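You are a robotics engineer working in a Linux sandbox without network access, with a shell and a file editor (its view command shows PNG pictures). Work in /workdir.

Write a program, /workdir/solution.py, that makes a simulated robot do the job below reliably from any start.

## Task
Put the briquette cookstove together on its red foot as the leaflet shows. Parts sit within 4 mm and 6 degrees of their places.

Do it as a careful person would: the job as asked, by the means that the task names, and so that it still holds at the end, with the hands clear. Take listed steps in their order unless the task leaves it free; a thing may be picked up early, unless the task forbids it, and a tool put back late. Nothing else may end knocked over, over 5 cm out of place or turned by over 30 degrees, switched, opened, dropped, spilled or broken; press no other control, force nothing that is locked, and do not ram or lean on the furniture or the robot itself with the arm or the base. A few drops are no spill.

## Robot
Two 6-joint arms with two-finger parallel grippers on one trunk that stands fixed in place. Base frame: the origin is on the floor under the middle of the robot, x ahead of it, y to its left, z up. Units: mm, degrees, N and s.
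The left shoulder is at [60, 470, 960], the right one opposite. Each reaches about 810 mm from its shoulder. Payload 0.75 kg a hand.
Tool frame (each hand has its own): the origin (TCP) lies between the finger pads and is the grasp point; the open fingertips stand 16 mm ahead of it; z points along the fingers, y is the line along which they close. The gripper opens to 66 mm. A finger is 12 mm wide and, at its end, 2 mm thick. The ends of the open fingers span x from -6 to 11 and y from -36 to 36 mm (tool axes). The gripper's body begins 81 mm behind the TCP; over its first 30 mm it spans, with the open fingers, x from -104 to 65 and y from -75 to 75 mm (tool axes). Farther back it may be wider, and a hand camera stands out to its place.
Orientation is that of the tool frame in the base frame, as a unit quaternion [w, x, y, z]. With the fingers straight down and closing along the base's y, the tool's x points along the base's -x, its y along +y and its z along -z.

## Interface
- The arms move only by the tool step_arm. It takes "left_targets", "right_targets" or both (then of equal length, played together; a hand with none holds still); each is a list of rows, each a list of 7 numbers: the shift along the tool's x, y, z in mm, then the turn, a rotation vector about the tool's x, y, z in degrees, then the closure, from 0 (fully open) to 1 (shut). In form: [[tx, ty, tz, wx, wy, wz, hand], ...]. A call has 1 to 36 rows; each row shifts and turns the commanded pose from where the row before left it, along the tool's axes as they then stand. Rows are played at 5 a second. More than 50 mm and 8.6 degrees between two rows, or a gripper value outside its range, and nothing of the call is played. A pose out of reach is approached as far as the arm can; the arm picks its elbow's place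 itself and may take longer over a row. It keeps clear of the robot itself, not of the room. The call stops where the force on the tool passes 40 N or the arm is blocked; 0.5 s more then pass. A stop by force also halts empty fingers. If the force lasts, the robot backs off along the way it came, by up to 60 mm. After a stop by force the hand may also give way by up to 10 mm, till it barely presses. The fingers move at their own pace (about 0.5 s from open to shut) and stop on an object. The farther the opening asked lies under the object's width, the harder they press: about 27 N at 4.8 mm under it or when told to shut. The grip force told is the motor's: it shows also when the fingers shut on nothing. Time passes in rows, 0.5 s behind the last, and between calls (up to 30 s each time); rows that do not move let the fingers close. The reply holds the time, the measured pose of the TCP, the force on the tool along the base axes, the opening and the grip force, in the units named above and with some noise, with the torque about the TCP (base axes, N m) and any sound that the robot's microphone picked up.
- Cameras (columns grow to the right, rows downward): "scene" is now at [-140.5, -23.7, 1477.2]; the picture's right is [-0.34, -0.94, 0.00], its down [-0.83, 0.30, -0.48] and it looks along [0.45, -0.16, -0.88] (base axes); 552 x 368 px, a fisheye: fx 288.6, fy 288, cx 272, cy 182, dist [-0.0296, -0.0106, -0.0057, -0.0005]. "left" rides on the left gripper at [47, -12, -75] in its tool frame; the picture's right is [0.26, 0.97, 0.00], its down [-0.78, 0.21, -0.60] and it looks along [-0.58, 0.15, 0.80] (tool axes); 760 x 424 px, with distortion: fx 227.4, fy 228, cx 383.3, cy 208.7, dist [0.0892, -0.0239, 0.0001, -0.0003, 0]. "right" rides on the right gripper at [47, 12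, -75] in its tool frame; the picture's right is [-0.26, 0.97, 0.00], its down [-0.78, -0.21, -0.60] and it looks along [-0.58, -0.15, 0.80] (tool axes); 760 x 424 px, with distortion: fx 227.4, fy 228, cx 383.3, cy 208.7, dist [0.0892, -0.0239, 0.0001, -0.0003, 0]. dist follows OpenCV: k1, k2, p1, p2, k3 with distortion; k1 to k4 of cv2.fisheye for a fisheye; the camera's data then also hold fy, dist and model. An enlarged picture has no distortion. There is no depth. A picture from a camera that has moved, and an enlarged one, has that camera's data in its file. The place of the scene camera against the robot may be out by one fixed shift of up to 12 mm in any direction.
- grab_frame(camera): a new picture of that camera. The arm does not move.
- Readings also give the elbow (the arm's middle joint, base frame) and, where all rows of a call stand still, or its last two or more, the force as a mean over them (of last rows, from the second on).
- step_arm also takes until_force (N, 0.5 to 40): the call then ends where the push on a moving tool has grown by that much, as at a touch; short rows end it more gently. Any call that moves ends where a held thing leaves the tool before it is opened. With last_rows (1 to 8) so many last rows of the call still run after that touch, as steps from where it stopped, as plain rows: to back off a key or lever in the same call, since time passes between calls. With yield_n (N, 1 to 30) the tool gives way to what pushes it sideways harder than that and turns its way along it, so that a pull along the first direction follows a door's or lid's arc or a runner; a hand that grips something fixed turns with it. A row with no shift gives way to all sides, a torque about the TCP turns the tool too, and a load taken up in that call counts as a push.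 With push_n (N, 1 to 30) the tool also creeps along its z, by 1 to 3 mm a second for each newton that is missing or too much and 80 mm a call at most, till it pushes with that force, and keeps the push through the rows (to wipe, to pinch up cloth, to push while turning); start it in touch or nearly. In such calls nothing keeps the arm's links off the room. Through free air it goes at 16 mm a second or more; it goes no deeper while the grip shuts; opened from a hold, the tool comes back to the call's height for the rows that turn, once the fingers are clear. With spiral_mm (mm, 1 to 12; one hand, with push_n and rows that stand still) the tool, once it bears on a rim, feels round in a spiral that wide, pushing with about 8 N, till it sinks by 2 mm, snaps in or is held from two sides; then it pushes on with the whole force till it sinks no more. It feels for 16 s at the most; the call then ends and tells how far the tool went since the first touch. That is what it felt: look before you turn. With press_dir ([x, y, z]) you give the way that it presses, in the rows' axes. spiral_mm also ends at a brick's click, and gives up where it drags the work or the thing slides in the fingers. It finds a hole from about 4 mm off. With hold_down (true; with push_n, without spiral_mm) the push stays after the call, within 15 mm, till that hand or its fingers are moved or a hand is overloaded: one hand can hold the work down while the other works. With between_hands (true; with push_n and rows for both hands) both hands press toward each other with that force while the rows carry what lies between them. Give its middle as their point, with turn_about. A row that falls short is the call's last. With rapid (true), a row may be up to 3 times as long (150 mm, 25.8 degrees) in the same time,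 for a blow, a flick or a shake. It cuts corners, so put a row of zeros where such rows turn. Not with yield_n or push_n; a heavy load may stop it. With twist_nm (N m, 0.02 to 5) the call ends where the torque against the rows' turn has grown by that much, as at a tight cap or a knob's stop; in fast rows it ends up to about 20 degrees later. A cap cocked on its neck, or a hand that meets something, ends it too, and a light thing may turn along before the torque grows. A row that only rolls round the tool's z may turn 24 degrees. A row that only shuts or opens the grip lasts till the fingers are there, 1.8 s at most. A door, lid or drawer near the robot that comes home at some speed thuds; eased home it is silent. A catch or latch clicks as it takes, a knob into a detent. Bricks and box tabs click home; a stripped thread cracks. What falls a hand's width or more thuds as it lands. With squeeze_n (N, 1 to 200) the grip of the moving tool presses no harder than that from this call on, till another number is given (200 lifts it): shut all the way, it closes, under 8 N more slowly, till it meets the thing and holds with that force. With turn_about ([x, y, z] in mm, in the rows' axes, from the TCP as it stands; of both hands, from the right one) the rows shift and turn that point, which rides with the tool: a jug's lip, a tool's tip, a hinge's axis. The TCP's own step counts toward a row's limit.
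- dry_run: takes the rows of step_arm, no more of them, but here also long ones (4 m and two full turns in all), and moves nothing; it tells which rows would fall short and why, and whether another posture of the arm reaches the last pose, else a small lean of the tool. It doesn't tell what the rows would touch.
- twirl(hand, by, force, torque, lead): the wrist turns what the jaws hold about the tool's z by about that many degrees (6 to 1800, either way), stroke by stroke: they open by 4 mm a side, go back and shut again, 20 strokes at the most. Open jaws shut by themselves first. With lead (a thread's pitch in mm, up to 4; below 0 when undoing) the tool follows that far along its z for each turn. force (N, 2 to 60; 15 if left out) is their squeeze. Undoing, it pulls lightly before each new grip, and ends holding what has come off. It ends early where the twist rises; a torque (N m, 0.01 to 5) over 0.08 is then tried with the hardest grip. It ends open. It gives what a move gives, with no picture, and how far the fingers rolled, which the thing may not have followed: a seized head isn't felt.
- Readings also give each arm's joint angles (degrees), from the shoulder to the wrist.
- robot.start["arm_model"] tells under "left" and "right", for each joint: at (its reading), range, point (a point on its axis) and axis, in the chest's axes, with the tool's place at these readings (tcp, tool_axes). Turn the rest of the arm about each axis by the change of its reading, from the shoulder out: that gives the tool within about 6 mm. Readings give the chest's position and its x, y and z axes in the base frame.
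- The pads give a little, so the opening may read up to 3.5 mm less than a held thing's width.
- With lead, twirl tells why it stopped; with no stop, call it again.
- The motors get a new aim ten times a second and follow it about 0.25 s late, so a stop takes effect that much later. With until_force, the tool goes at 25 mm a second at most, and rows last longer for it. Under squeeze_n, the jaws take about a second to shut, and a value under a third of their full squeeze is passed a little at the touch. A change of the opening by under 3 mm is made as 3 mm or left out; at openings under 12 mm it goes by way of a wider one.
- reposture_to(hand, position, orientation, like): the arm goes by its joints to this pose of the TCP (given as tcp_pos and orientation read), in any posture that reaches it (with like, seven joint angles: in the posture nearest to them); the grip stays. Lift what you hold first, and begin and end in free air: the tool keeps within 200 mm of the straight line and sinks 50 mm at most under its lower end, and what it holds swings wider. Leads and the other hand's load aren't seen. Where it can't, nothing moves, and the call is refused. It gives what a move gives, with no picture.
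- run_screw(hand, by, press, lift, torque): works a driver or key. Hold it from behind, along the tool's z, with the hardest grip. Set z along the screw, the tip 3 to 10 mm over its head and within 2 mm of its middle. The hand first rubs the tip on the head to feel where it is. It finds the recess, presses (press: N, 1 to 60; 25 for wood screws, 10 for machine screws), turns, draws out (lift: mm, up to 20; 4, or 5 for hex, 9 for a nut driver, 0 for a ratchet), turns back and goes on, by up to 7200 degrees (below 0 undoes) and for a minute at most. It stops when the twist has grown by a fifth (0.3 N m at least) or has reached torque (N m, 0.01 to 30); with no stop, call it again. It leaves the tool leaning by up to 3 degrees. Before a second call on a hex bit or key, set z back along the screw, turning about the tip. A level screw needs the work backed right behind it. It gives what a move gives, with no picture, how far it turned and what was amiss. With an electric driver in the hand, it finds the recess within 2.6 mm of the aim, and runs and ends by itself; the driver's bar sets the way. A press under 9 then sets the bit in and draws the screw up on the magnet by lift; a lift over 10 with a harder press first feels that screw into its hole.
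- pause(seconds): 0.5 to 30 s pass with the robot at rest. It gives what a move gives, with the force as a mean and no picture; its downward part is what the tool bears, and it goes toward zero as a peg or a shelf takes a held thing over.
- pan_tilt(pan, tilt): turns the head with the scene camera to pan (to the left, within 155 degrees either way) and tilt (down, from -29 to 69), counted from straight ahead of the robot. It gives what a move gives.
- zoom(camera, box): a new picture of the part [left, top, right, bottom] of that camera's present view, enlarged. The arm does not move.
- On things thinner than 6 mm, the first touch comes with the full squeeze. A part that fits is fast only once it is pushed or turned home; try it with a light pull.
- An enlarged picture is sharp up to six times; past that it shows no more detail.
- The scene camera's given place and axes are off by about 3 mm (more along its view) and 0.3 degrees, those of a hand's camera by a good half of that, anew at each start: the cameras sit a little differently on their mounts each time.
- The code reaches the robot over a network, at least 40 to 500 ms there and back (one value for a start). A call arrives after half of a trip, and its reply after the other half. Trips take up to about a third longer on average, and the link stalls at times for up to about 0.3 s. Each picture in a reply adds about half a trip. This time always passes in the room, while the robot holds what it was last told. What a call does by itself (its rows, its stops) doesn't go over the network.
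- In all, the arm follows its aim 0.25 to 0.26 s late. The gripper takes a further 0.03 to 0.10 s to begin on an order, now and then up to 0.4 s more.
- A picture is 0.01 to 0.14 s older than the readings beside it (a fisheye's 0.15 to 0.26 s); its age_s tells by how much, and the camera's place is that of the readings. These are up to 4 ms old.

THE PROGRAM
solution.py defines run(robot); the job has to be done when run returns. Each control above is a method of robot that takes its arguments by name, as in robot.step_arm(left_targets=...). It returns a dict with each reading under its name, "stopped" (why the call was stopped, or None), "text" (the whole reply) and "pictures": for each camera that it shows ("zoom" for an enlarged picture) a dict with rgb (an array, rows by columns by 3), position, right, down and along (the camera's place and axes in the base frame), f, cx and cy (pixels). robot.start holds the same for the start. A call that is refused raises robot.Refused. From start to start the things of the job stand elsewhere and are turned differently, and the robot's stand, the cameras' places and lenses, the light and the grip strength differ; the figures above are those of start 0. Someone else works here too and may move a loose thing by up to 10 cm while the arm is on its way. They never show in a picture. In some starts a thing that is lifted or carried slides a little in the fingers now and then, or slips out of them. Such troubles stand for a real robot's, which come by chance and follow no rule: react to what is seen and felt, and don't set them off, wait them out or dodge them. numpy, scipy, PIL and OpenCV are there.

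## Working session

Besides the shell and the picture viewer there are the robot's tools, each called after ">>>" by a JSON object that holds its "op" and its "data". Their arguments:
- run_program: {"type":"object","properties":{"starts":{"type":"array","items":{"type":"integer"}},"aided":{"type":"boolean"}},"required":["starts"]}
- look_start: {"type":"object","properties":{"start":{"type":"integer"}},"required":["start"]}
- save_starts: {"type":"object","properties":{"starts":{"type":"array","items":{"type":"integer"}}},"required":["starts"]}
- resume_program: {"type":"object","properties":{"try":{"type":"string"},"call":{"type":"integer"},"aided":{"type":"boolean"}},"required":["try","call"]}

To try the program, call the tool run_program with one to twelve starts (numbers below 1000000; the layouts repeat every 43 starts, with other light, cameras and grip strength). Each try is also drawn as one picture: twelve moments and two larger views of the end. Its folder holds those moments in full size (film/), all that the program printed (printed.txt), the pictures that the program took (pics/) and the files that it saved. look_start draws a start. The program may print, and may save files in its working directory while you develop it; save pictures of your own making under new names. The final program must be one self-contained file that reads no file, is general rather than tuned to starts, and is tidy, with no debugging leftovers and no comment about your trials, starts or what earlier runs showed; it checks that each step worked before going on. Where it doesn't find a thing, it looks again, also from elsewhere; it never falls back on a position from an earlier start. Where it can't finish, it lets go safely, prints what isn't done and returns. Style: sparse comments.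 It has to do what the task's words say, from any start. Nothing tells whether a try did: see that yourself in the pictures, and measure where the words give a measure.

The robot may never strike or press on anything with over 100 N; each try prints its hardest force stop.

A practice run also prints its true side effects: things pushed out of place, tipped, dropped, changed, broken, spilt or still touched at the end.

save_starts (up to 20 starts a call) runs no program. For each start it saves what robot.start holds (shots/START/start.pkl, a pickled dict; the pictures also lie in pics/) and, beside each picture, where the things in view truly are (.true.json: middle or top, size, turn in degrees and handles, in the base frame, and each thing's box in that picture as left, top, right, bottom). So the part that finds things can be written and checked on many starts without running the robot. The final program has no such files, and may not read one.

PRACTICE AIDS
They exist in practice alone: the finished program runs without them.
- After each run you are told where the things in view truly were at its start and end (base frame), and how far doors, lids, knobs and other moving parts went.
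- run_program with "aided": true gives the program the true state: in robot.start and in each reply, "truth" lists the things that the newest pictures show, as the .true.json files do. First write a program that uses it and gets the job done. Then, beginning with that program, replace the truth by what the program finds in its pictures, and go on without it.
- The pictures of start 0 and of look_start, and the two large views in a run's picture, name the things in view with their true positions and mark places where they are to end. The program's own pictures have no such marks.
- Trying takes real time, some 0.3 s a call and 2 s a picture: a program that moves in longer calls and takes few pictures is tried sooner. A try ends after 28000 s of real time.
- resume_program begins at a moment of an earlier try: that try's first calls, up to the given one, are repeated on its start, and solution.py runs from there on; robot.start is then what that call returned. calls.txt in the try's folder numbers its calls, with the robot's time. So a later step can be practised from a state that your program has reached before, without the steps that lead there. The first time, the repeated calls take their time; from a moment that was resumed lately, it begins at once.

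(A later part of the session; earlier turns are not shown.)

```bash
cd /workdir && cat src/g_job.py
```

```text
# ---------------------------------------------------------------- handling the parts

# A grip: how far off the part's axis, the width gripped, the opening to come with, the heights that the pads span,
# the headings worth trying, and how much less it is liked than the part's best.
Grip = namedtuple('Grip', 'radius width opening top low headings dislike')
GRIPS = dict(
    cup=[Grip(0, 58, 66, 22, 7, [0], 0), Grip(27.6, 2.8, 22, 22, 7, [0], 2)],
    pillar=[Grip(0, 12, 32, 51, 30, [0], 0)],
    grate=[Grip(42.2, 8.3, 26, 17, 7.5, range(0, 120, 15), 0)],
    liner=[Grip(33, 8, 24, 72, 52, [0], 0), Grip(33, 8, 25, 72, 61, [0], 3)],
    jacket=[Grip(48.5, 3, 20, 100, 77, [0], 0), Grip(48.5, 3, 20, 100, 85, [0], 2)],
    ring=[Grip(0, 44, 62, 31, 18, (0, 60), 0), Grip(20, 4, 18, 31, 17, (75, 90, 105), 3)],
    rest=[Grip(0, 6, 24, 39.7, 24, [0], 0), Grip(0, 42, 58, 39.7, 28, [90], 1)])
SOCKET_GRIP = Grip(0, 22, 44, 32, 18, range(0, 360, 15), 0)
# Of each part: how far above its seat it meets the rim, how far above it is carried in, and the turn that leaves it the same.
Kind = namedtuple('Kind', 'entry carry period')
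KINDS = dict(cup=Kind(3.6, 35, 15), pillar=Kind(17.3, 48, 15), grate=Kind(12, 42, 120), liner=Kind(13.6, 44, 15),
             jacket=Kind(13.3, 92, 15), ring=Kind(7.6, 38, 120), rest=Kind(13, 38, 180))
Plan = namedtuple('Plan', 'cost arm part grip G')


def grip_pose(grip, heading, side, tilt):
    T = tool(polar(grip.radius, heading + 90 * side, (grip.top + grip.low) / 2), heading, tilt)
    ahead = ((grip.top - grip.low) / 2 - 5 * np.sin(np.radians(tilt))) / np.cos(np.radians(tilt))
    return T @ pose(p=(-1.7, 0, ahead - 16))


def upright(T):
    return flat(*T[:3, 3], yaw_of(T))


def ghost(part, T):
    return Node(part.name, T, None, part.shape)


class Fitter(Bench):
    # ------------------------------------------------------------ choosing grips

    def turns(self, arm, part, G, W, lift):
        """The part's alike turns at W, from the easiest on the arm."""
        turns = [flat(0, 0, 0, a) for a in range(0, 360, KINDS[part.name].period)]
        return sorted(((max(arm.strain(shifted(W @ S @ G, UP * z)) for z in (0, lift)), S) for S in turns), key=lambda t: t[0])

    def crowding(self, arm, poses, opening, obstacles):
        """A cost for how near the hand comes to things, infinite if it touches them."""
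        bodies = [body for T in poses for body in arm.bodies(T, opening)]
        gap, height = clearance(bodies, obstacles + [self.leaflet], False), clearance(bodies, [])
        return max(8 - gap, 0) / 3 if min(gap, height) > 0 else np.inf

    def best_turn(self, arm, part, grip, G, W, turns):
        others, best = [p for p in self.parts if p is not part], (np.inf, None)
        for strain, S in turns:
            if strain >= best[0]:
                break
            cost = strain + self.crowding(arm, [shifted(W @ S @ G, UP * z) for z in (0, 14, 28)], grip.opening, others)
            best = (cost, S) if cost < best[0] else best
        return best

    def turn_held(self, arm, seat, carry):
        G = inv(arm.held.T)
        return self.best_turn(arm, arm.held, arm.grip, G, seat, self.turns(arm, arm.held, G, seat, carry))

    def plan(self, parts, seat, carry):
        """The arm, the part and the hand's pose on it that best suit both where the part stands and the seat."""
        options = []
        for arm, part in product(self.arms, parts):
            ends = (part.world(), 55), (seat, carry)
            if max(norm((W[:3, 3] - arm.shoulder)[:2]) for W, _ in ends) > 790:
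                continue
            for grip in GRIPS[part.name]:
                for heading, side, tilt in product(grip.headings, (1, -1) if grip.radius else (1,), range(0, 55, 9)):
                    G = grip_pose(grip, heading, side, tilt)
                    if clearance(arm.bodies_at(arm.q, Node('hand', G), grip.opening)[:3], [ghost(part, np.eye(4))], False) > 0:
                        turns = [self.turns(arm, part, G, *end) for end in ends]
                        cost = grip.dislike + (tilt / (20 if grip.radius else 35)) ** 2
                        options.append((cost + turns[0][0][0] + turns[1][0][0], Plan(cost, arm, part, grip, G), turns))
        best = Plan(np.inf, None, None, None, None)
        for least, (cost, arm, part, grip, G), turns in sorted(options, key=lambda o: o[0]):
            if least >= best.cost:
                break
            here, S = self.best_turn(arm, part, grip, G, part.world(), turns[0])
            if cost + here < best.cost:
                cost += here + self.best_turn(arm, part, grip, G, seat, turns[1])[0]
                best = Plan(cost, arm, part, grip, S @ G) if cost < best.cost else best
        return best

    # ------------------------------------------------------------ taking hold and letting go

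    def take_hold(self, arm, part, grip, G):
        """Brings the open fingers round the part, looking at it on the way, and shuts them."""
        base = part.parent if part.parent and part.parent.name in RACKS else part
        over = part.shape.height - grip.low + 10
        arm.asked = OPEN
        if base.parent is None:
            self.belief.loosen(base, (3, 3, 0, 0, 0, 1))
        self.travel(arm, shifted(part.world() @ G, UP * (over + 22)))
        self.look([arm.camera], [part], self.extent(self.group(base), 25))
        arm.grip, arm.asked = grip, grip.opening
        arm.descend(shifted(part.world() @ G, UP * over), 2.5, stride=16)
        self.look([arm.camera], [part], self.extent(self.group(base), 15))
        arm.descend(part.world() @ G, 1.5)
        note('at grip', arm.miss(part.world() @ G))
        arm.fingers(0)
        if not arm.is_gripping():
            raise Trouble('the fingers did not close on the %s' % part.name)

    def pick(self, plan):
        _, arm, part, grip, G = plan
        note('plan', arm.name, part.name, plan.cost, 'width', grip.width, 'low', grip.low, 'tilt', 180 - lean_of(G))
        self.take_hold(arm, part, grip, G)
        slid = unscrew(inv(part.world() @ G) @ arm.hand.T) * (1, 0, 1, 0, 1, 0)
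        self.belief.reset(part, inv(G @ screw(slid)), arm.hand, (0,) * 6)
        self.belief.loosen(part, (1.5, 1, 1.5, 2.5, 2.5, 2), arm.hand.T)
        arm.held = part
        arm.lift(42)
        self.look([arm.camera], [part], self.extent([part], 15))
        note('held', unscrew(part.T @ G), arm.opening)

    def let_go(self, arm):
        """Opens the fingers without a jerk and draws them up clear."""
        arm.relax()
        arm.fingers(arm.grip.opening)
        rise, arm.grip, arm.held = arm.grip.top - arm.grip.low + 28, None, None
        arm.lift(rise)

    def press_home(self, arm, part, aim, height, patience):
        """Lowers the held part in short steps, each from where it has got to, till it is down or goes no further."""
        arm.free_lag, stalls = arm.lag, 0
        while height() > 0.8 and stalls < patience():
            before = height()
            arm.ease(aim(max(before - 3.5, -1.5)), part.T[:3, 3])
            stalls = stalls + 1 if before - height() < 0.6 else 0
            note('   down', arm.miss(aim(0), part.T[:3, 3]), arm.force)

    # ------------------------------------------------------------ putting a part on its seat

    def insert(self, arm, support, offset):
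        """Lines the held part up over its seat, seen from two sides, and lowers it in."""
        part, kind, seat = arm.held, KINDS[arm.held.name], upright(support.world() @ offset)
        point = part.T[:3, 3]

        def aim(height):
            return shifted(upright(support.world() @ offset), UP * height) @ inv(part.T)

        def error():
            return arm.miss(aim(0), part.T[:3, 3])

        def watch():
            self.belief.loosen(part, (0.3, 0.1, 0.3, 0.4, 0.4, 0.3), arm.hand.T)
            self.look(cameras, [part, support], np.vstack([self.extent([part], 12), apply(seat, base * 1.3) - UP * 10]))
            note('align', error())

        base = part.shape.points[part.shape.points[:, 2] < 30]
        ghosts = arm.bodies(aim(kind.entry + 6)) + arm.bodies(aim(kind.carry))
        cameras = [arm.camera, self.watch(self.other(arm), apply(shifted(seat, UP * kind.entry), base), ghosts,
                                          apply(aim(kind.entry), arm.mount[:3, 3]))]
        self.travel(arm, aim(kind.carry))
        watch()
        arm.descend(aim(kind.carry - 10), 3, point)
        for _ in range(4):
            arm.descend(aim(kind.entry + 11), 2, point)
            watch()
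            arm.descend(aim(kind.entry + 3.5), 1.1, point, 4)
            watch()
            if norm(error()[:2]) > 1.4:
                arm.descend(aim(kind.entry + 3), 1.1, point, 4)
            self.press_home(arm, part, aim, lambda: error()[2], lambda: 2 if error()[2] > kind.entry - 2 else 4)
            self.belief.loosen(part, (1.5, 0.3, 1.5, 2, 2.5, 1.5), arm.hand.T)
            self.belief.loosen(support, (0.3, 0.3, 0, 0, 0, 0.7))
            watch()
            if error()[2] < max(kind.entry - 5, 2):
                return cameras
            arm.relax()
            arm.straight(aim(kind.entry + 18))
        raise Trouble('the %s does not go into its place' % part.name)

    def check_seat(self, part, support, offset, cameras):
        """Looks whether the part has settled on its seat."""
        period, where = KINDS[part.name].period, inv(support.world()) @ part.world()
        views = [self.snap(camera, self.extent([part], 25)) for camera in cameras]

        def attempt(T):
            self.belief.reset(part, T, support, (1.2, 1.2, 2, 2, 2, 3))
            fit = self.fit(views, [part])
            fit.undo()
            return fit

        fit = max(attempt(offset @ flat(0, 0, 0, yaw_of(inv(offset) @ where))), attempt(where), key=lambda f: f.merit).redo()
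        if period == 120:
            T = self.best_twist(views, part, self.solids(), np.arange(-15, 16, 1.5))
            fit.undo()
            fit = attempt(T).redo()
        if not self.confirms(fit, part):
            fit.undo()
            self.lose(part)
            raise Trouble('the %s is not seen on its seat' % part.name)
        fit.keep()
        off = inv(offset) @ part.T
        note('released', part.name, unscrew(off), fit.merit)
        if norm(off[:3, 3]) > 3 or max(lean_of(off), 1.2 * abs(wrap(yaw_of(off), period)) if period > 15 else 0) > 4:
            raise Trouble('the %s does not sit right' % part.name)

    # ------------------------------------------------------------ putting a part aside

    def free_spots(self, part, avoid=()):
        """Bare places on the table within easy reach of the nearest arm, from the best."""
        shoulder = min((arm.shoulder for arm in self.arms), key=lambda s: norm(s - part.world()[:3, 3]))
        others, spots = [p for p in self.parts if p is not part], []
        for x, y in product(np.arange(self.map.edge + 75, 720, 30), range(-630, 631, 30)):
            T, reach = flat(x, y, TABLE), norm(shoulder[:2] - (x, y))
            if 300 < reach < 640 and self.map.is_bare((x, y), part.shape.radius):
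                gap = min(clearance([ghost(part, T)], others, False), clearance([ghost(part, T)], avoid, False) - 30)
                if gap > 15:
                    spots.append((max(reach - 520, 0) / 50 - gap / 20 + norm(T[:3, 3] - part.world()[:3, 3]) / 300, T))
        return [T for _, T in sorted(spots, key=lambda s: s[0])]

    def put_down(self, arm, spots=None):
        part = arm.held
        for spot in spots or self.free_spots(part):
            turn = self.turn_held(arm, spot, 30)[1]
            if turn is not None:
                break
        else:
            raise Trouble('there is no room to put the %s down' % part.name)

        def aim(height):
            return shifted(spot @ turn, UP * height) @ inv(part.T)

        self.travel(arm, aim(30))
        self.belief.loosen(part, (0.5, 0.1, 0.5, 0.5, 1, 0.5), arm.hand.T)
        self.look([arm.camera], [part], self.extent([part], 60))
        arm.descend(aim(6), 3, part.T[:3, 3])
        self.press_home(arm, part, lambda h: aim(h - 1.5), lambda: arm.miss(aim(-1.5), part.T[:3, 3])[2], lambda: 2)
        self.belief.reset(part, flat(*part.world()[:2, 3], TABLE, yaw_of(part.world())), None, (3, 3, 0, 0, 0, 3))
        self.let_go(arm)
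        self.look([arm.camera], [part], self.extent([part], 25))

    def put_aside(self, part, avoid=()):
        for spot in self.free_spots(part, avoid)[:30:3]:
            plan = self.plan([part], spot, 30)
            if plan.arm:
                self.pick(plan)
                return self.put_down(plan.arm, [spot] + self.free_spots(part, avoid))
        raise Trouble('no grip on the %s serves' % part.name)


# ---------------------------------------------------------------- the job

# In the leaflet's order: what each part rests on, and how far from its axis and how high.
SEATS = dict(cup=('foot', 0, 14), pillar=('foot', SOCKET_RADIUS, 14.7), grate=('foot', 0, 66.7), liner=('grate', 0, 4.4),
             jacket=('grate', 0, 4.7), ring=('jacket', 0, 92.4), rest=('ring', SLOT_RADIUS, 13))
GYRATION = 53.0


def towed(T, socket, site, length):
    """The foot's pose after it is pulled that far towards the site by one socket, behind which it swings in."""
    for _ in range(int(np.ceil(length / 10))):
        way, lever = 10 * unit(np.r_[site - T[:2, 3], 0]), T[:3, :3] @ socket
        T = flat(*(T[:3, 3] + way), yaw_of(T) + np.degrees(np.cross(lever, way)[2] / GYRATION ** 2))
    return T


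class Job(Fitter):
    def __init__(self, robot):
        super().__init__(robot)
        self.foot, self.seated = self.things['foot'], {}
        self.sited = self.inspected = False

    def serving(self, rack):
        return min(self.arms, key=lambda arm: norm(arm.shoulder - self.things[rack].T[:3, 3]))

    # ------------------------------------------------------------ the foot has to stand where both arms can work

    def sweep(self, site):
        here = self.foot.T[:2, 3]
        return [ghost(self.foot, flat(*p, TABLE)) for p in np.linspace(here, site, int(norm(site - here) / 40) + 2)[1:]]

    def in_the_way(self, site):
        sweep = self.sweep(site)
        return [p for p in self.parts if p.parent is None and p is not self.foot
                and clearance(self.group(p), sweep, False) < (12 if p.name in RACKS else 22)]

    def choose_site(self):
        def awkwardness(site):
            reaches = [norm(self.serving(rack).shoulder[:2] - site) for rack in RACKS]
            return (np.maximum(np.subtract(reaches, (605, 575)) / 25, 0) ** 2).sum()

        here = self.foot.T[:2, 3]
        sites = [np.array(p) for p in product(np.arange(self.map.edge + 85, 600, 10), range(-200, 200, 10))]
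        best = (awkwardness(here) - 2, here)
        for cost, site in sorted(((awkwardness(s) + norm(s - here) / 150, s) for s in sites), key=lambda c: c[0]):
            if cost >= best[0]:
                break
            blocking = self.in_the_way(site)
            if cost + len(blocking) < best[0] and not any(p.name in RACKS for p in blocking):
                best = (cost + len(blocking), site)
        return best[1]

    def plan_tow(self, site):
        """The arm, the socket and the hand's pose on the foot for a pull towards the site."""
        grip, others, options = SOCKET_GRIP, [p for p in self.parts if p is not self.foot], []
        length, way = min(norm(site - self.foot.T[:2, 3]), 70), unit(site - self.foot.T[:2, 3])
        for a in THIRDS:
            socket = polar(SOCKET_RADIUS, a)
            path = [towed(self.foot.T, socket, site, length * k / 2) for k in range(3)]
            swing = abs(wrap(yaw_of(path[-1]) - yaw_of(path[0]))) / 25 + 3 * (apply(path[0], socket)[:2] @ way < path[0][:2, 3] @ way)
            for arm, heading, tilt in product(self.arms, grip.headings, range(0, 46, 9)):
                G = shifted(grip_pose(grip, heading, 1, tilt), socket)
                strain = max(arm.strain(shifted(T @ G, UP * z)) for T in path for z in (0, 45))
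                options.append((strain + swing + ((tilt - 20) / 25) ** 2 - 1.5 * abs((path[1] @ G)[:2, 1] @ way), arm, socket, G, path))
        best = (np.inf,)
        for cost, arm, socket, G, path in sorted(options, key=lambda o: o[0]):
            if cost >= best[0]:
                break
            if clearance(arm.bodies_at(arm.q, Node('hand', G), grip.opening)[:3], [ghost(self.foot, np.eye(4))], False) > 0:
                cost += self.crowding(arm, [T @ G for T in path], grip.opening, others)
                best = (cost, arm, socket, G) if cost < best[0] else best
        if best[0] == np.inf:
            raise Trouble('no hand gets hold of the foot')
        note('tow', best[0], best[1].name, best[2], 'tilt', 180 - lean_of(best[3]))
        return best[1:]

    def tow(self, site):
        """Slides the foot towards the site for as long as one grip serves."""
        foot = self.foot
        arm, socket, G = self.plan_tow(site)
        self.take_hold(arm, foot, SOCKET_GRIP, G)
        arm.free_lag = arm.lag
        for _ in range(30):
            goal = towed(foot.T, socket, site, 10)
            if norm(site - foot.T[:2, 3]) < 8 or arm.strain(goal @ G) > 6 or self.room(arm, arm.reach(goal @ G), [
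                    p for p in self.obstacles(arm) if p is not foot]) < 0:
                break
            inside = apply(inv(arm.hand.T) @ foot.T, socket + 25 * UP)
            arm.straight(goal @ G, 6)
            moved = apply(arm.hand.T, inside) - apply(foot.T, socket + 25 * UP)
            share = np.clip(moved[:2] @ unit(site - foot.T[:2, 3]) / 10, 0, 2)
            T = flat(0, 0, 0, yaw_of(foot.T) + share * wrap(yaw_of(goal) - yaw_of(foot.T)))
            foot.T = shifted(T, apply(foot.T, socket) + moved * (1, 1, 0) - apply(T, socket))
            self.belief.loosen(foot, (1.5, 1.5, 0, 0, 0, 3), foot.T @ pose(p=socket))
            self.look([arm.camera, self.scene], [foot], self.extent([foot], 15))
            off = apply(inv(foot.T @ G) @ arm.hand.T, (0, 0, 8)) - (0, 0, 8)
            note('   towed', foot.T[:2, 3], yaw_of(foot.T), off, arm.opening, arm.force, arm.lag)
            if norm(off) > 8 or not arm.is_gripping():
                break
        self.let_go(arm)
        self.belief.loosen(foot, (2, 2, 0, 0, 0, 2))
        self.look([arm.camera, self.scene], [foot], self.extent([foot], 15))

    def set_foot(self):
        site = self.choose_site()
        note('site', site, 'from', self.foot.T[:2, 3], 'edge', self.map.edge)
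        for _ in range(10):
            self.sited = norm(site - self.foot.T[:2, 3]) < 14
            if self.sited:
                return
            for part in self.in_the_way(site):
                if part.name in RACKS:
                    raise Trouble('the %s is in the way of the foot' % part.name)
                self.put_aside(part, self.sweep(site))
            self.review()
            self.tow(site)
        raise Trouble('the foot does not come within reach')

    # ------------------------------------------------------------ the steps of the leaflet

    def free_seats(self, name):
        """The places still to be filled, as poses on their support, from the farthest."""
        on, radius, height = SEATS[name]
        turn = flat(0, 0, 0, yaw_of(self.foot.T) - yaw_of(self.things[on].world()) if name == 'ring' else 0)
        seats = [turn @ pose(rot_z(a), polar(radius, a, height)) for a in (THIRDS if radius else (0,))]
        taken = [T[:3, 3] for part, T in self.seated.items() if part.name == name]
        shoulder = self.serving('block' if name == 'pillar' else 'holder').shoulder
        return sorted((T for T in seats if all(norm(T[:3, 3] - p) > 20 for p in taken)),
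                      key=lambda T: -norm((self.things[on].world() @ T)[:3, 3] - shoulder))

    def choose_part(self, name):
        """Strays go first. A seat that no grip on a racked part serves is filled from a neighbouring seat."""
        support, spare = self.things[SEATS[name][0]], [part for part in self.stock[name] if part not in self.seated]
        spare = [part for part in spare if not part.parent or part.parent.name not in RACKS] or spare
        options = []
        for rank, offset in enumerate(self.free_seats(name)):
            for extra, parts in ((0, spare), (12, [part for part in self.stock[name] if part in self.seated])):
                if all(cost > extra + 5 * rank for cost, _ in options):
                    plan = self.plan(parts, upright(support.world() @ offset), KINDS[name].carry)
                    options.append((plan.cost + extra + 5 * rank, plan))
        plan = min(options, key=lambda o: o[0])[1]
        return plan if plan.arm else plan._replace(part=spare[0])

    def fit_part(self, name):
        support = self.things[SEATS[name][0]]
        if not any(arm.held for arm in self.arms):
            self.review()
            plan = self.choose_part(name)
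            if plan.arm is None:
                return self.put_aside(plan.part, [self.foot])
            self.seated.pop(plan.part, None)
            self.pick(plan)
        arm = next(arm for arm in self.arms if arm.held)
        part, options = arm.held, []
        for rank, offset in enumerate(self.free_seats(name)):
            cost, turn = self.turn_held(arm, upright(support.world() @ offset), KINDS[name].carry)
            options.append((cost + 5 * rank, offset, turn))
        _, offset, turn = min(options, key=lambda o: o[0])
        if turn is None:
            return self.put_down(arm)
        cameras = self.insert(arm, support, offset @ turn)
        self.belief.attach(part, support)
        self.let_go(arm)
        self.check_seat(part, support, offset @ turn, cameras)
        self.seated[part] = offset @ turn

    def recover(self):
        """Frees a hand that holds nothing loose, notes a part that has left the hand, and looks the table over."""
        for arm in self.arms:
            if arm.grip:
                arm.relax()
                if arm.held and not arm.is_gripping():
                    self.belief.attach(arm.held, None)
                    self.lose(arm.held)
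                    arm.held = None
                if not arm.held:
                    self.let_go(arm)
        self.survey()

    def inspect(self):
        """Looks the finished stove over from both sides: later steps may have shifted the ring or a rest."""
        ring = self.things['ring']
        target = apply(ring.world(), ring.shape.points[ring.shape.points[:, 2] > 20])
        cameras = [self.watch(self.left, target, [], self.right.shoulder)]
        cameras.append(self.watch(self.right, target, [], cameras[0].world()[:3, 3]))
        for part in [ring, *self.stock['rest']]:
            offset = self.seated.pop(part)
            self.check_seat(part, part.parent, offset, cameras)
            self.seated[part] = offset
        self.inspected = True

    def steps_left(self):
        steps = ['foot'] * (not self.sited) + [name for name in SEATS if self.free_seats(name)]
        return steps + ['check'] * bool(steps or not self.inspected)

    def work(self):
        """Takes the steps in their order, recovering from what goes wrong, till one has failed too often."""
        tries, trouble = Counter(), None
        while self.steps_left():
            step = self.steps_left()[0]
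            tries[step] += 1
            if tries[step] > 12:
                raise trouble or Trouble('no grip on the %s serves' % step)
            try:
                if trouble or self.missing:
                    self.recover()
                trouble, step = None, self.steps_left()[0]
                for arm in self.arms:
                    if arm.held and arm.held.name != step:
                        self.put_down(arm)
                {'foot': self.set_foot, 'check': self.inspect}.get(step, lambda: self.fit_part(step))()
            except (Trouble, self.robot.Refused) as error:
                note('TROUBLE', error)
                trouble = error

    def withdraw(self):
        """Leaves both hands empty and clear of everything."""
        for arm in self.arms:
            for _ in range(3):
                with suppress(Trouble, self.robot.Refused):
                    if arm.held and arm.is_gripping():
                        self.put_down(arm)
                    if arm.grip:
                        self.let_go(arm)
                    self.park(arm)


def run(robot):
    job = Job(robot)
    try:
        job.work()
    except (Trouble, robot.Refused) as error:
        print('Stopped, as %s. Not done: %s.' % (error, ', '.join(job.steps_left())))
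    job.withdraw()
```

```bash
cd /workdir && cat dev/hook.py dev/load.py dev/ls.py dev/ed.py dev/dry.py mk.sh; ls runs | tail -30; ls; cat dev/rv.py dev/fd.py
```

```text
# ---- development hooks
import time, pickle, traceback
from PIL import Image
np.set_printoptions(suppress=True, linewidth=200, precision=1)
LOG = dict(n=0, calls=0, clock=0, t0=time.time())
def note(*a):
    with open('log.txt', 'a') as f:
        print('%3d %4.0f' % (LOG['calls'], LOG['clock']), *[round(float(x), 2) if isinstance(x, (float, np.floating)) else x for x in a], file=f)
def _draw(view, traces):
    im = np.ascontiguousarray((255 * (view.pic['rgb'] / 255.) ** .7).astype(np.uint8))
    for t in traces:
        if t.view is not view: continue
        t.support()
        for p, o, s, ol in zip(t.uv, t.offset, t.strength, t.outline):
            good = abs(o) < max(1.2, .9 * t.scale) and s > .15
            c = ((0, 255, 0) if ol else (0, 200, 255)) if good else ((255, 0, 0) if ol else (255, 0, 255))
            cv2.circle(im, tuple(np.round(p * 16).astype(int)), 14, c, -1, cv2.LINE_AA, 4)
    return im[::-1, ::-1] if view.size[0] == 760 else im
_fit = Bench.fit
def _logged_fit(self, views, focus, *a, **k):
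    before = [[inv(v.camera.world()) @ b.world() for v in views] for b in focus]
    doubt = [round(float(self.doubt(focus[0], v.camera)), 1) for v in views]
    t0 = time.process_time()
    f = _fit(self, views, focus, *a, **k)
    LOG['n'] += 1; LOG['views'] = views
    ims = [_draw(v, f.traces) for v in views]; H = max(i.shape[0] for i in ims)
    Image.fromarray(np.hstack([np.pad(i, ((0, H - i.shape[0]), (0, 0), (0, 0))) for i in ims])).save('look%03d.jpg' % LOG['n'], quality=88)
    txt = ''
    for b, T0 in zip(focus, before):
        for v, T in zip(views, T0):
            s, n = f.support(b, v); d = unscrew(inv(T) @ inv(v.camera.world()) @ b.world())
            txt += '|%s %.2f/%d d%.1f,%.1f' % (v.camera.name[0], s, n, norm(d[:3]), norm(d[3:]))
    note('   look%03d' % LOG['n'], '+'.join(b.name for b in focus), doubt, txt, 'all %.2f' % f.support()[0])
    return f
Bench.fit = _logged_fit
_play = Arm.play
PLAYS = []
def _logged_play(self, way, *a, **k):
    q0, h0, lag = self.q.copy(), self.heading.copy(), self.lag.copy()
    out = _play(self, way, *a, **k)
    PLAYS.append((self.name, LOG['calls'], q0, h0, lag, way[-1], self.heading.copy(), self.q.copy(), True, self.force))
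    return out
Arm.play = _logged_play
class _Robot:
    def __init__(s, r): s._r = r; s.start = r.start; s.Refused = r.Refused
    def __getattr__(s, k):
        def call(**kw):
            out = getattr(s._r, k)(**kw); LOG['calls'] += 1; LOG['clock'] = out.get('clock', LOG['clock'])
            if out.get('stopped'): note('STOPPED', out['stopped'])
            extra = [l for l in out.get('text', '').split('\n') if l.split(':')[0] not in out and k == 'step_arm']
            if extra and extra != LOG.get('extra'): note('TEXT', extra)
            if k == 'step_arm': LOG['extra'] = extra
            return out
        return call
_init = Bench.__init__
def _keep(self, robot):
    LOG['job'] = self; _init(self, robot)
Bench.__init__ = _keep
import io, os, gzip
class _Pick(pickle.Pickler):
    def persistent_id(s, o):
        if isinstance(o, _Robot): return ('robot',)
        if isinstance(o, type) and globals().get(o.__name__) is o and o.__module__ == Node.__module__: return ('class', o.__name__)
        if isinstance(o, Grip): return ('grip', tuple(o))
View.__getstate__ = lambda s: dict(pic=s.pic, camera=s.camera)
View.__setstate__ = lambda s, d: s.__init__(d['pic'], d['camera'])
def snapshot(tag, **objects):
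    try:
        with gzip.open('snap%04d_%s.pkl' % (LOG['calls'], tag), 'wb', 1) as f: _Pick(f).dump(dict(job=LOG['job'], **objects))
    except Exception as e: note('no snapshot', repr(e))
def restore(path, robot=None):
    class U(pickle.Unpickler):
        def persistent_load(s, p): return robot if p[0] == 'robot' else globals()[p[1]] if p[0] == 'class' else Grip(*p[1])
    return U(gzip.open(path)).load()
_note = note
def note(*a):
    _note(*a)
    if a[0] == 'TROUBLE': snapshot('trouble', views=LOG.get('views'))
    if a[0] == 'released': snapshot('released', views=LOG.get('views'))
_run = run
def run(robot):
    try:
        _run(_Robot(robot))
    except Exception:
        note(traceback.format_exc()); print('EXC', traceback.format_exc().strip().split('\n')[-1])
    job = LOG['job']; pickle.dump(PLAYS, open('plays.pkl', 'wb'))
    for a in job.arms: note(a.name, a.error, unscrew(inv(a.mount) @ a.camera.T), a.lag)
    for p in job.parts: note(p.name, unscrew(p.world()))
    note('real', time.time() - LOG['t0'], 'cpu', time.process_time())
import os, glob, sys
os.makedirs('/tmp/w', exist_ok=True); os.chdir('/tmp/w')
__name__ = '<run_path>'
for f in sorted(glob.glob('/workdir/src/[a-y]_*.py')) + ['/workdir/dev/hook.py']:
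    exec(compile(open(f).read(), f, 'exec'))
def fresh(path):
    """A snapshot, with the present shapes."""
    s = restore(path); job = s['job']; LOG['job'] = job
    for n in job.belief.items:
        if isinstance(n, Node) and n.name in SHAPES and n.shape: n.shape = SHAPES[n.name]
    job.shapes = SHAPES
    return s
SHAPES = make_shapes()
def sheet(ims, path='/workdir/pics/a.png', W=1520):
    rows, cur = [], []
    for i in ims:
        if cur and sum(c.shape[1] for c in cur) + i.shape[1] > W: rows.append(cur); cur = []
        cur.append(i)
    rows.append(cur); out = []
    for r in rows:
        H = max(i.shape[0] for i in r); a = np.hstack([np.pad(i, ((0, H - i.shape[0]), (0, 0), (0, 0))) for i in r]); out.append(np.pad(a, ((0, 0), (0, max(W - a.shape[1], 0)), (0, 0))))
    Image.fromarray(np.vstack(out)).save(path)
import json
def pictures(run, upto, count):
    """The last pictures of a run, as the program got them."""
    files = sorted(glob.glob('/workdir/runs/%s/pics/*.png' % run), key=lambda f: int(os.path.basename(f).split('_')[0]))
    files = [f for f in files if int(os.path.basename(f).split('_')[0]) <= upto][-count:]
    return [dict(json.load(open(f[:-3] + 'json')), rgb=np.array(Image.open(f).convert('RGB')), file=f) for f in files]
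import sys,numpy as np
from PIL import Image
run=sys.argv[1]; ims=[np.array(Image.open(f'/workdir/runs/{run}/look{int(n):03d}.jpg')) for n in sys.argv[2:]]
W=max(1520,max(i.shape[1] for i in ims)); rows=[]; cur=[]
for i in ims:
    if sum(c.shape[1] for c in cur)+i.shape[1]>W: rows.append(cur); cur=[]
    cur.append(i)
rows.append(cur); out=[]
for r in rows:
    H=max(i.shape[0] for i in r); a=np.hstack([np.pad(i,((0,H-i.shape[0]),(0,0),(0,0))) for i in r]); out.append(np.pad(a,((0,0),(0,W-a.shape[1]),(0,0))))
Image.fromarray(np.vstack(out)).save('/workdir/pics/a.png')
def sub(path, old, new):
    s = open(path).read()
    assert s.count(old) == 1, (path, old, s.count(old))
    open(path, 'w').write(s.replace(old, new))
def between(path, start, end, new):
    s = open(path).read()
    i = s.index(start); j = s.index(end, i) if end else len(s)
    open(path, 'w').write(s[:i] + new + s[j:])
A, B, C, D, E, F, G = ('/workdir/src/' + n + '.py' for n in 'a_geom b_shapes c_vision d_table e_arm f_bench g_job'.split())
exec(open('/workdir/dev/vz.py').read())
VERB=False
def note(*a):
    if VERB: print(*a)
class R: pass
class FakeMap:
    def __init__(s,job): s.edge=min(min(apply(p.world(),p.shape.corners)[:,0].min() for p in job.parts)-15,365)
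    def is_bare(s,*a): return True
def world(s):
    r=R(); r.start=pickle.load(open(f'/workdir/shots/{s}/start.pkl','rb')); job=Job(r)
    B=truth_nodes(start_truth(s),job.shapes)
    for k,v in job.things.items(): v.T=B[k].T
    job.parts=[p for v in job.stock.values() for p in v]; job.missing=[]; job.map=FakeMap(job)
    return job,B
def dry(s):
    t0=time.time(); job,B=world(s); site=job.choose_site(); out='%2d edge %d foot %s -> %s '%(s,job.map.edge,job.foot.T[:2,3].round(),site.round())
    if norm(site-job.foot.T[:2,3])>14:
        for p in job.in_the_way(site):
            for spot in job.free_spots(p,job.sweep(site))[:30:3]:
                plan=job.plan([p],spot,30)
                if plan.arm: p.T=spot; out+='[%s %.1f %s]'%(p.name,plan.cost,spot[:2,3]); break
            else: out+='[%s FAIL]'%p.name
        while norm(site-job.foot.T[:2,3])>14:
            try: arm,socket,G=job.plan_tow(site)
            except Trouble: out+=' TOWFAIL'; job.foot.T[:2,3]=site; break
            n=0
            while norm(site-job.foot.T[:2,3])>8:
                goal=towed(job.foot.T,socket,site,10)
                if arm.strain(goal@G)>6 or job.room(arm,arm.reach(goal@G),[p for p in job.parts if p is not job.foot])<0: break
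                job.foot.T=goal; n+=1
            out+=' tow%s t%d n%d'%(arm.name[0],round(180-lean_of(G)),n)
            if not n: job.foot.T[:2,3]=site
    out+='\n     '
    for name in SEATS:
      for _ in range(5):
        if job.is_done(name): break
        plan=job.choose_part(name); part=plan.part; support=job.things[SEATS[name][0]]
        out+=' %s:%s'%(name[:3],'%s%.1f/t%d/w%d'%(plan.arm.name[0],plan.cost,round(180-lean_of(plan.G)),plan.grip.width) if plan.arm else 'FAIL')
        if not plan.arm: break
        arm=plan.arm; job.seated.pop(part,None); arm.held,arm.grip=part,plan.grip; part.T=inv(plan.G); part.parent=arm.hand
        c,offset,turn=min(((c+5*r,o,t) for r,o in enumerate(job.free_seats(name)) for c,t in [job.turn_held(arm,upright(support.world()@o),KINDS[name].carry)]),key=lambda o:o[0])
        part.parent,part.T=support,offset@turn; job.seated[part]=part.T; arm.held=None
    print(out,'%.0fs'%(time.time()-t0),flush=True)
if __name__=='__main__':
    for s in map(int,sys.argv[1:]): dry(s)
#!/bin/bash
cd /workdir; cat src/[a-y]_*.py > solution.py
[ "$1" = final ] || cat dev/hook.py $@ >> solution.py
python -c "import ast;ast.parse(open('/workdir/solution.py').read())"
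006_start4
007_start10
008_start12
008_start4
008_start8
009_start0
009_start5
010_start1
010_start10
011_start1
011_start28
012_start0
012_start1
012_start18
012_start4
013_start18
014_start18
015_start18
016_start0
016_start11
016_start13
016_start14
016_start15
016_start16
016_start2
016_start3
016_start5
016_start6
016_start7
016_start9
bak
dev
lay.py
mk.sh
pics
runs
shots
solution.py
src
src_old
start0
exec(open('/workdir/dev/load.py').read())
ims = []
for arg in sys.argv[1:]:
    run, call, name = arg.split(':'); call = int(call)
    job = fresh('/workdir/runs/%s/snap%04d_trouble.pkl' % (run, call))['job']
    t = float([l for l in open('/workdir/runs/%s/calls.txt' % run) if l.split()[0] == str(call)][0].split()[1])
    files = sorted(glob.glob('/workdir/runs/%s/pics/*zoom.json' % run), key=lambda f: int(os.path.basename(f).split('_')[0]))
    if not ims: print({k: v for k, v in json.load(open(files[0])).items()})
    n = 0; idx = {}
    for l in open('/workdir/runs/%s/calls.txt' % run):
        w = l.split()
        if w[-1] == 'zoom': idx[int(w[0])] = files[n]; n += 1
    views = [View(dict(json.load(open(idx[c])), rgb=np.array(Image.open(idx[c][:-4] + 'png').convert('RGB'))), job.scene) for c in (call - 2, call - 1, call)]
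    fit = Fit(job.belief, views, job.parts, job.solids()).refine((1.5,))
    thing = job.things[name]
    print(arg, [(p.name, round(fit.support(p)[0], 2), fit.support(p)[1]) for p in job.parts if p.parent is None], job.belief.spread(thing, job.scene))
    for v in views:
        uv = v.project(thing.world()[:3, 3])
        if v.inside(uv):
            im = np.pad(_draw(v, fit.traces), ((60, 60), (60, 60), (0, 0))); x, y = uv.astype(int)
            ims.append(cv2.resize(im[y:y + 120, x:x + 120], None, fx=3, fy=3, interpolation=cv2.INTER_CUBIC))
sheet(ims)
exec(open('/workdir/dev/load.py').read())
run = '016_start6'
job = fresh('/workdir/runs/%s/snap0021_trouble.pkl' % run)['job']
job.parts = []
def V(n):
    f = '/workdir/runs/%s/pics/%03d_zoom' % (run, n)
    return View(dict(json.load(open(f + '.json')), rgb=np.array(Image.open(f + '.png').convert('RGB'))), job.scene)
views = [V(8), V(9), V(10)]; more = iter([V(11), V(12), V(13)])
job.belief.reset(job.scene, camera_pose(job.lenses['scene']), None, (6, 6, 6, .3, .3, .3))
job.snap = lambda *a: next(more)
ims = []
_ref = Fit.refine
def ref(s, *a):
    _ref(s, *a); print(a, unscrew(job.foot.T), s.support()); ims.append(_draw(s.views[0], s.traces)); return s
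Fit.refine = ref
print(job.find(job.foot, views))
sheet([cv2.resize(i, (500, 500), interpolation=cv2.INTER_AREA) for i in ims[-6:]])
```

```bash
cd /workdir && diff <(sed -n '/^def clearance/,/^# ---.* handling the parts/p' runs/016_start0/solution.py) src/f_bench.py | head -300; cat runs/016_start9/log.txt | tail -60
```

```text
0a1,10
> 
> 
> # ---------------------------------------------------------------- the workbench: seeing and travelling
> 
> # Of each loose thing: the radius and height of its blot in the table map, and the turn after which it looks the same.
> LOOSE = dict(foot=(78, 12, 120), grate=(52, 10, 120), ring=(54, 14, 120), block=(42, 20, 180), holder=(42, 12, 180),
>              liner=(42, 36, 0), jacket=(56, 50, 0), cup=(30, 11, 0))
> RACKS = dict(block=('pillar', 6), holder=('rest', 10))
> 
> 
42a53,55
>     def loose(self):
>         return [p for p in self.parts if p.parent is None]
> 
73,74c86,87
<     def fit(self, views, focus):
<         """The better of a fit from the present belief and one after a wide search."""
---
>     def fit(self, views, focus, bodies=None):
>         """The better of a fit from the present belief and one after a wide search; it is not yet adopted."""
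78c91
<             fit = Fit(self.belief, views, self.parts, self.solids())
---
>             fit = Fit(self.belief, views, bodies or self.parts, self.solids())
80,82c93,95
<             fit.merit = (min(fit.support(body)[0] for body in focus) + fit.support()[0]) / 2
<             fits.append(fit)
<             fit.undo()
---
>             fit.missed = [body for body in focus if not fit.confirms(body)]
>             fit.merit = (min(fit.support(body)[0] for body in focus) + fit.support()[0]) / 2 - 0.2 * bool(fit.missed)
>             fits.append(fit.undo())
85c98
<         return max(fits, key=lambda f: f.merit).redo()
---
>         return max(fits, key=lambda f: f.merit)
87,93c100,114
<     def confirms(self, fit, body):
<         share, count = fit.support(body)
<         return share > SEEN and count >= 10
< 
<     def refutes(self, fit, body):
<         share, count = fit.support(body)
<         return share < 0.45 and count >= 20
---
>     def loose_fit(self, views, focus):
>         """A fit that allows for hands that are further off than believed, and for a part that has slid in the fingers."""
>         state = self.belief.state()
>         for arm in self.arms:
>             self.belief.loosen(arm.hand, (3, 3, 3, 1, 1, 1))
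>         for arm in self.arms:
>             if arm.held in focus:
>                 standing = [part for part in self.parts if not part.rides_on(arm.held)]
>                 if len(focus) > 1:
>                     self.fit(views, [body for body in focus if body in standing], standing).adopt()
>                 self.belief.reset(arm.held, arm.taken, arm.hand)
>                 self.belief.loosen(arm.held, (4.5, 1, 4.5, 3, 10, 3), arm.hand.T)
>         fit = self.fit(views, focus)
>         self.belief.restore(state)
>         return fit
97,99c118,119
<         loose = [part for part in self.parts if part.parent is None]
<         for part in loose:
<             self.belief.loosen(part, (0.15, 0.15, 0, 0, 0, 0.1))
---
>         for thing in self.loose():
>             self.belief.stir(thing, 0.15, 0.1)
101,116c121,132
<         for again in (False, True):
<             fit = self.fit(views, focus)
<             missed = [body for body in focus if not self.confirms(fit, body)]
<             if not missed and (again or fit.merit > 0.8):
<                 fit.keep()
<                 if any(self.refutes(fit, part) for part in loose):
<                     self.review()
<                 return
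<             fit.undo()
<             if again:
<                 raise Trouble('the %s is not seen where it should be' % missed[0].name)
<             for arm in self.arms:
<                 if arm.camera in cameras:
<                     self.belief.loosen(arm.hand, (3, 3, 3, 1, 1, 1))
<                 if arm.held in focus:
<                     self.belief.loosen(arm.held, (4, 1, 4, 3, 8, 3), arm.hand.T)
---
>         fit = self.fit(views, focus)
>         if fit.merit < 0.85:
>             second = self.loose_fit(views, focus)
>             fit = second if second.merit > fit.merit + 0.03 else fit
>         if fit.missed:
>             raise Trouble('the %s is not seen where it should be' % fit.missed[0].name)
>         fit.adopt()
>         doubted = [thing for thing in self.loose() if fit.refutes(thing)]
>         for thing in doubted:
>             self.belief.stir(thing, 3, 2)
>         if doubted:
>             self.review()
124c140
<         picked = [part for part in self.parts if part.parent is None and test(fit, part)]
---
>         picked = [thing for thing in self.loose() if test(fit, thing)]
129c145
<         for thing in self.overview(self.refutes)[1]:
---
>         for thing in self.overview(lambda fit, thing: fit.refutes(thing, 4))[1]:
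142c158
<         views, moved = self.overview(lambda fit, part: not self.confirms(fit, part))
---
>         views, moved = self.overview(lambda fit, thing: fit.support(thing)[1] >= 20 and not fit.confirms(thing))
158c174
<             if any(p.parent is None and norm(p.T[:2, 3] - spot) < 40 for p in self.parts):
---
>             if any(norm(other.T[:2, 3] - spot) < 40 for other in self.loose()):
170,171c186,188
<             self.belief.reset(thing, T, None, (4, 4, 0, 0, 0, 3 if period else 0))
<             view = self.snap(self.scene, self.extent(group, 15))
---
>             self.belief.reset(thing, T, None, (5, 5, 0, 0, 0, 3 if period else 0))
>             views = [self.snap(self.scene, self.extent(group, 15))]
>             Fit(self.belief, views, group, solids).search(1200).refine((4, 2))
173,179c190,195
<                 fit = Fit(self.belief, [view], group, solids).refine((4, 2))
<                 T = self.best_twist([view], thing, solids, range(-60, 60, 3))
<                 fit.undo()
<                 thing.T = T
<             fit = Fit(self.belief, [view], group, solids).refine()
<             if self.confirms(fit, thing):
<                 fit.keep()
---
>                 thing.T = self.best_twist(views, [thing], solids, range(-60, 60, 3))
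>             if len(group) > 1:
>                 thing.T = self.best_twist(views, group, solids, range(0, 360, period or 360))
>             fit = Fit(self.belief, views, group, solids).refine()
>             if fit.confirms(thing):
>                 fit.undo().adopt()
273,275d288
< 
< 
< # ---------------------------------------------------------------- handling the parts
 80   90    towed [509.1 -66.4] 27.4 [ 3.6 -0.7 -1.4] 21.3 [11.7  3.6 -4.3] [ 1.3 -0.7  0.3  1.  -0.4 -1.2]
 83   92    look017 foot [8.4, 8.4] |r 0.89/120 d2.1,1.9|s 1.00/41 d2.1,1.9 all 0.93
 83   92    towed [499.8 -59.3] 27.91 [ 3.6 -0.7 -1.4] 21.3 [10.1  3.1 -4.7] [ 1.2 -0.7  0.4  1.  -0.4 -1. ]
 86   94    look018 foot [8.4, 8.4] |r 0.87/119 d1.7,1.3|s 0.97/34 d1.6,1.3 all 0.90
 86   94    towed [492.2 -55.7] 28.72 [ 4.  -0.7 -1.5] 21.3 [14.6  5.9 -4.1] [ 1.4 -0.8  0.5  0.8 -0.6 -0.9]
 89   96    look019 foot [8.4, 8.3] |r 0.89/117 d2.5,2.0|s 1.00/32 d2.5,2.0 all 0.93
 89   96    towed [482.6 -49.9] 29.34 [ 4.2 -0.6 -1.6] 21.3 [11.2  3.7 -5.8] [ 1.3 -0.8  0.6  1.1 -0.7 -1.1]
 92   98    look020 foot [8.4, 8.4] |r 0.89/117 d3.2,2.5|s 1.00/31 d3.3,1.8 all 0.93
 92   98    towed [471.1 -43.3] 30.92 [ 4.  -0.6 -1. ] 21.3 [ 7.6  1.5 -8.4] [ 1.1 -0.7  0.3  1.  -0.3 -1.2]
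 95  100    look021 foot [8.4, 8.3] |r 0.90/116 d1.4,1.0|s 1.00/34 d1.4,0.9 all 0.95
 95  100    towed [464.5 -40.4] 32.07 [ 4.3 -0.6 -1.1] 21.3 [14.3  6.6 -4.3] [ 1.4 -0.8  0.3  0.9 -0.1 -0.7]
 98  102    look022 foot [8.4, 8.3] |r 0.84/115 d3.0,2.7|s 0.97/36 d3.0,2.5 all 0.91
 98  102    towed [453.9 -35.8] 32.98 [ 4.7 -0.7 -1. ] 21.3 [11.7  5.9 -4.3] [ 1.3 -0.9  0.5  1.  -0.4 -1. ]
101  104    look023 foot [8.4, 8.3] |r 0.89/114 d2.4,1.8|s 0.97/37 d2.3,1.8 all 0.94
101  104    towed [444.8 -33.4] 34.55 [ 5.  -0.7 -1.2] 21.3 [13.4  7.2 -5.2] [ 1.3 -0.8  0.2  0.9 -0.1 -0.7]
104  106    look024 foot [8.4, 8.3] |r 0.92/115 d2.9,2.6|s 1.00/34 d2.9,2.6 all 0.96
104  106    towed [434.9 -30.1] 35.71 [ 5.1 -0.6 -1.4] 21.3 [12.9  8.5 -7.9] [ 1.2 -0.8  0.1  1.2 -0.2 -1.1]
107  108    look025 foot [8.4, 8.3] |r 0.89/113 d2.6,1.9|s 1.00/36 d2.5,1.9 all 0.95
107  108    towed [426.  -27.5] 38.06 [ 5.4 -0.7 -1.7] 21.0 [12.9  7.1 -6.6] [ 1.3 -0.9  0.3  1.1 -0.2 -1.1]
110  112    look026 foot [8.4, 8.3] |r 0.92/116 d4.2,3.8|s 1.00/43 d4.1,3.6 all 0.96
110  112    towed [415.8 -26.2] 42.46 [ 5.6 -0.7 -2. ] 21.3 [10.9  7.5 -6.9] [ 1.2 -1.1  0.6  1.1 -0.4 -1. ]
115  117    look027 foot [6.1, 5.9] |r 0.99/187 d1.0,0.4|s 0.99/75 d0.4,0.6 all 0.98
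118  117 plan right cup 2.37 width 58 low 7 tilt 0.0
120  122    look028 cup [5.6] |r 0.94/281 d3.3,0.1 all 0.94
123  125    look029 cup [1.7] |r 0.98/300 d0.4,0.1 all 0.98
126  129 at grip [0.8 1.  0.6]
129  132    look030 cup [5.5] |r 0.95/247 d1.2,0.4 all 0.95
129  132 held [ 0.7  0.7  0.2  0.3 -0.   0.1] 54.9
134  147    look031 cup+foot [1.9, 35.7] |r 0.99/246 d0.2,0.6|l 0.94/77 d19.7,5.5|r 0.95/126 d0.5,0.4|l 0.60/231 d20.3,4.9 all 0.83
134  147    look032 cup+foot [12.0, 40.7] |r 0.66/211 d3.5,9.7|l 0.50/56 d17.2,14.4|r 0.95/115 d1.1,1.2|l 0.66/230 d21.0,4.7 all 0.77
134  147 align [ 0.5 -4.4 34.7]
134  147 TROUBLE a place is out of the right arm's reach
143  166 TROUBLE there is no room to put the cup down
148  172 TROUBLE there is no room to put the cup down
153  178 TROUBLE there is no room to put the cup down
158  184 TROUBLE there is no room to put the cup down
163  190 TROUBLE there is no room to put the cup down
168  196 TROUBLE there is no room to put the cup down
173  201 TROUBLE there is no room to put the cup down
178  207 TROUBLE there is no room to put the cup down
183  213 TROUBLE there is no room to put the cup down
188  219 TROUBLE there is no room to put the cup down
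193  224 TROUBLE there is no room to put the cup down
193  224 left [ 0.9  0.  -0.1 -2.9  1.9  2.6  9.4  1.2  0.1] [ 0.3 -0.  -0.3 -0.  -0.1 -0. ] [-1.  -0.2 -0.3  1.1  0.6 -1.1]
193  224 right [-0.8 -0.2 -0.2  1.9 -0.3  1.1  1.7  0.2  0.1] [-1.6  1.4  2.5  0.  -0.   0.1] [ 0.5 -0.3  0.1 -0.7 -0.   0.7]
193  224 foot [414.9 -26.  740.   -0.   -0.   43.1]
193  224 grate [533.1 184.6 740.   -0.   -0.   19.1]
193  224 ring [ 439.8 -570.2  740.     0.     0.    86. ]
193  224 block [342.7 122.9 740.   -0.    0.   22.6]
193  224 pillar [361.2  79.1 746.    0.4  -0.3  22.6]
193  224 pillar [342.6 123.  746.   -0.   -0.   22.6]
193  224 pillar [324.3 167.1 746.   -0.5  -0.1  22.6]
193  224 holder [ 469.6 -339.5  740.     0.     0.    22.7]
193  224 rest [ 488.  -383.8  750.    -0.2   -0.    22.2]
193  224 rest [ 469.6 -339.5  750.    -0.4   -0.2   22.6]
193  224 rest [ 451.1 -295.1  750.    -0.6   -0.5   23. ]
193  224 liner [522.4 365.9 740.   -0.   -0.    0. ]
193  224 cup [ 274.3 -589.3 1003.9    5.5   -9.6  -57.9]
193  224 jacket [ 588.7 -482.3  740.    -0.    -0.     0. ]
193  224 real 335.7 cpu 73.62
```

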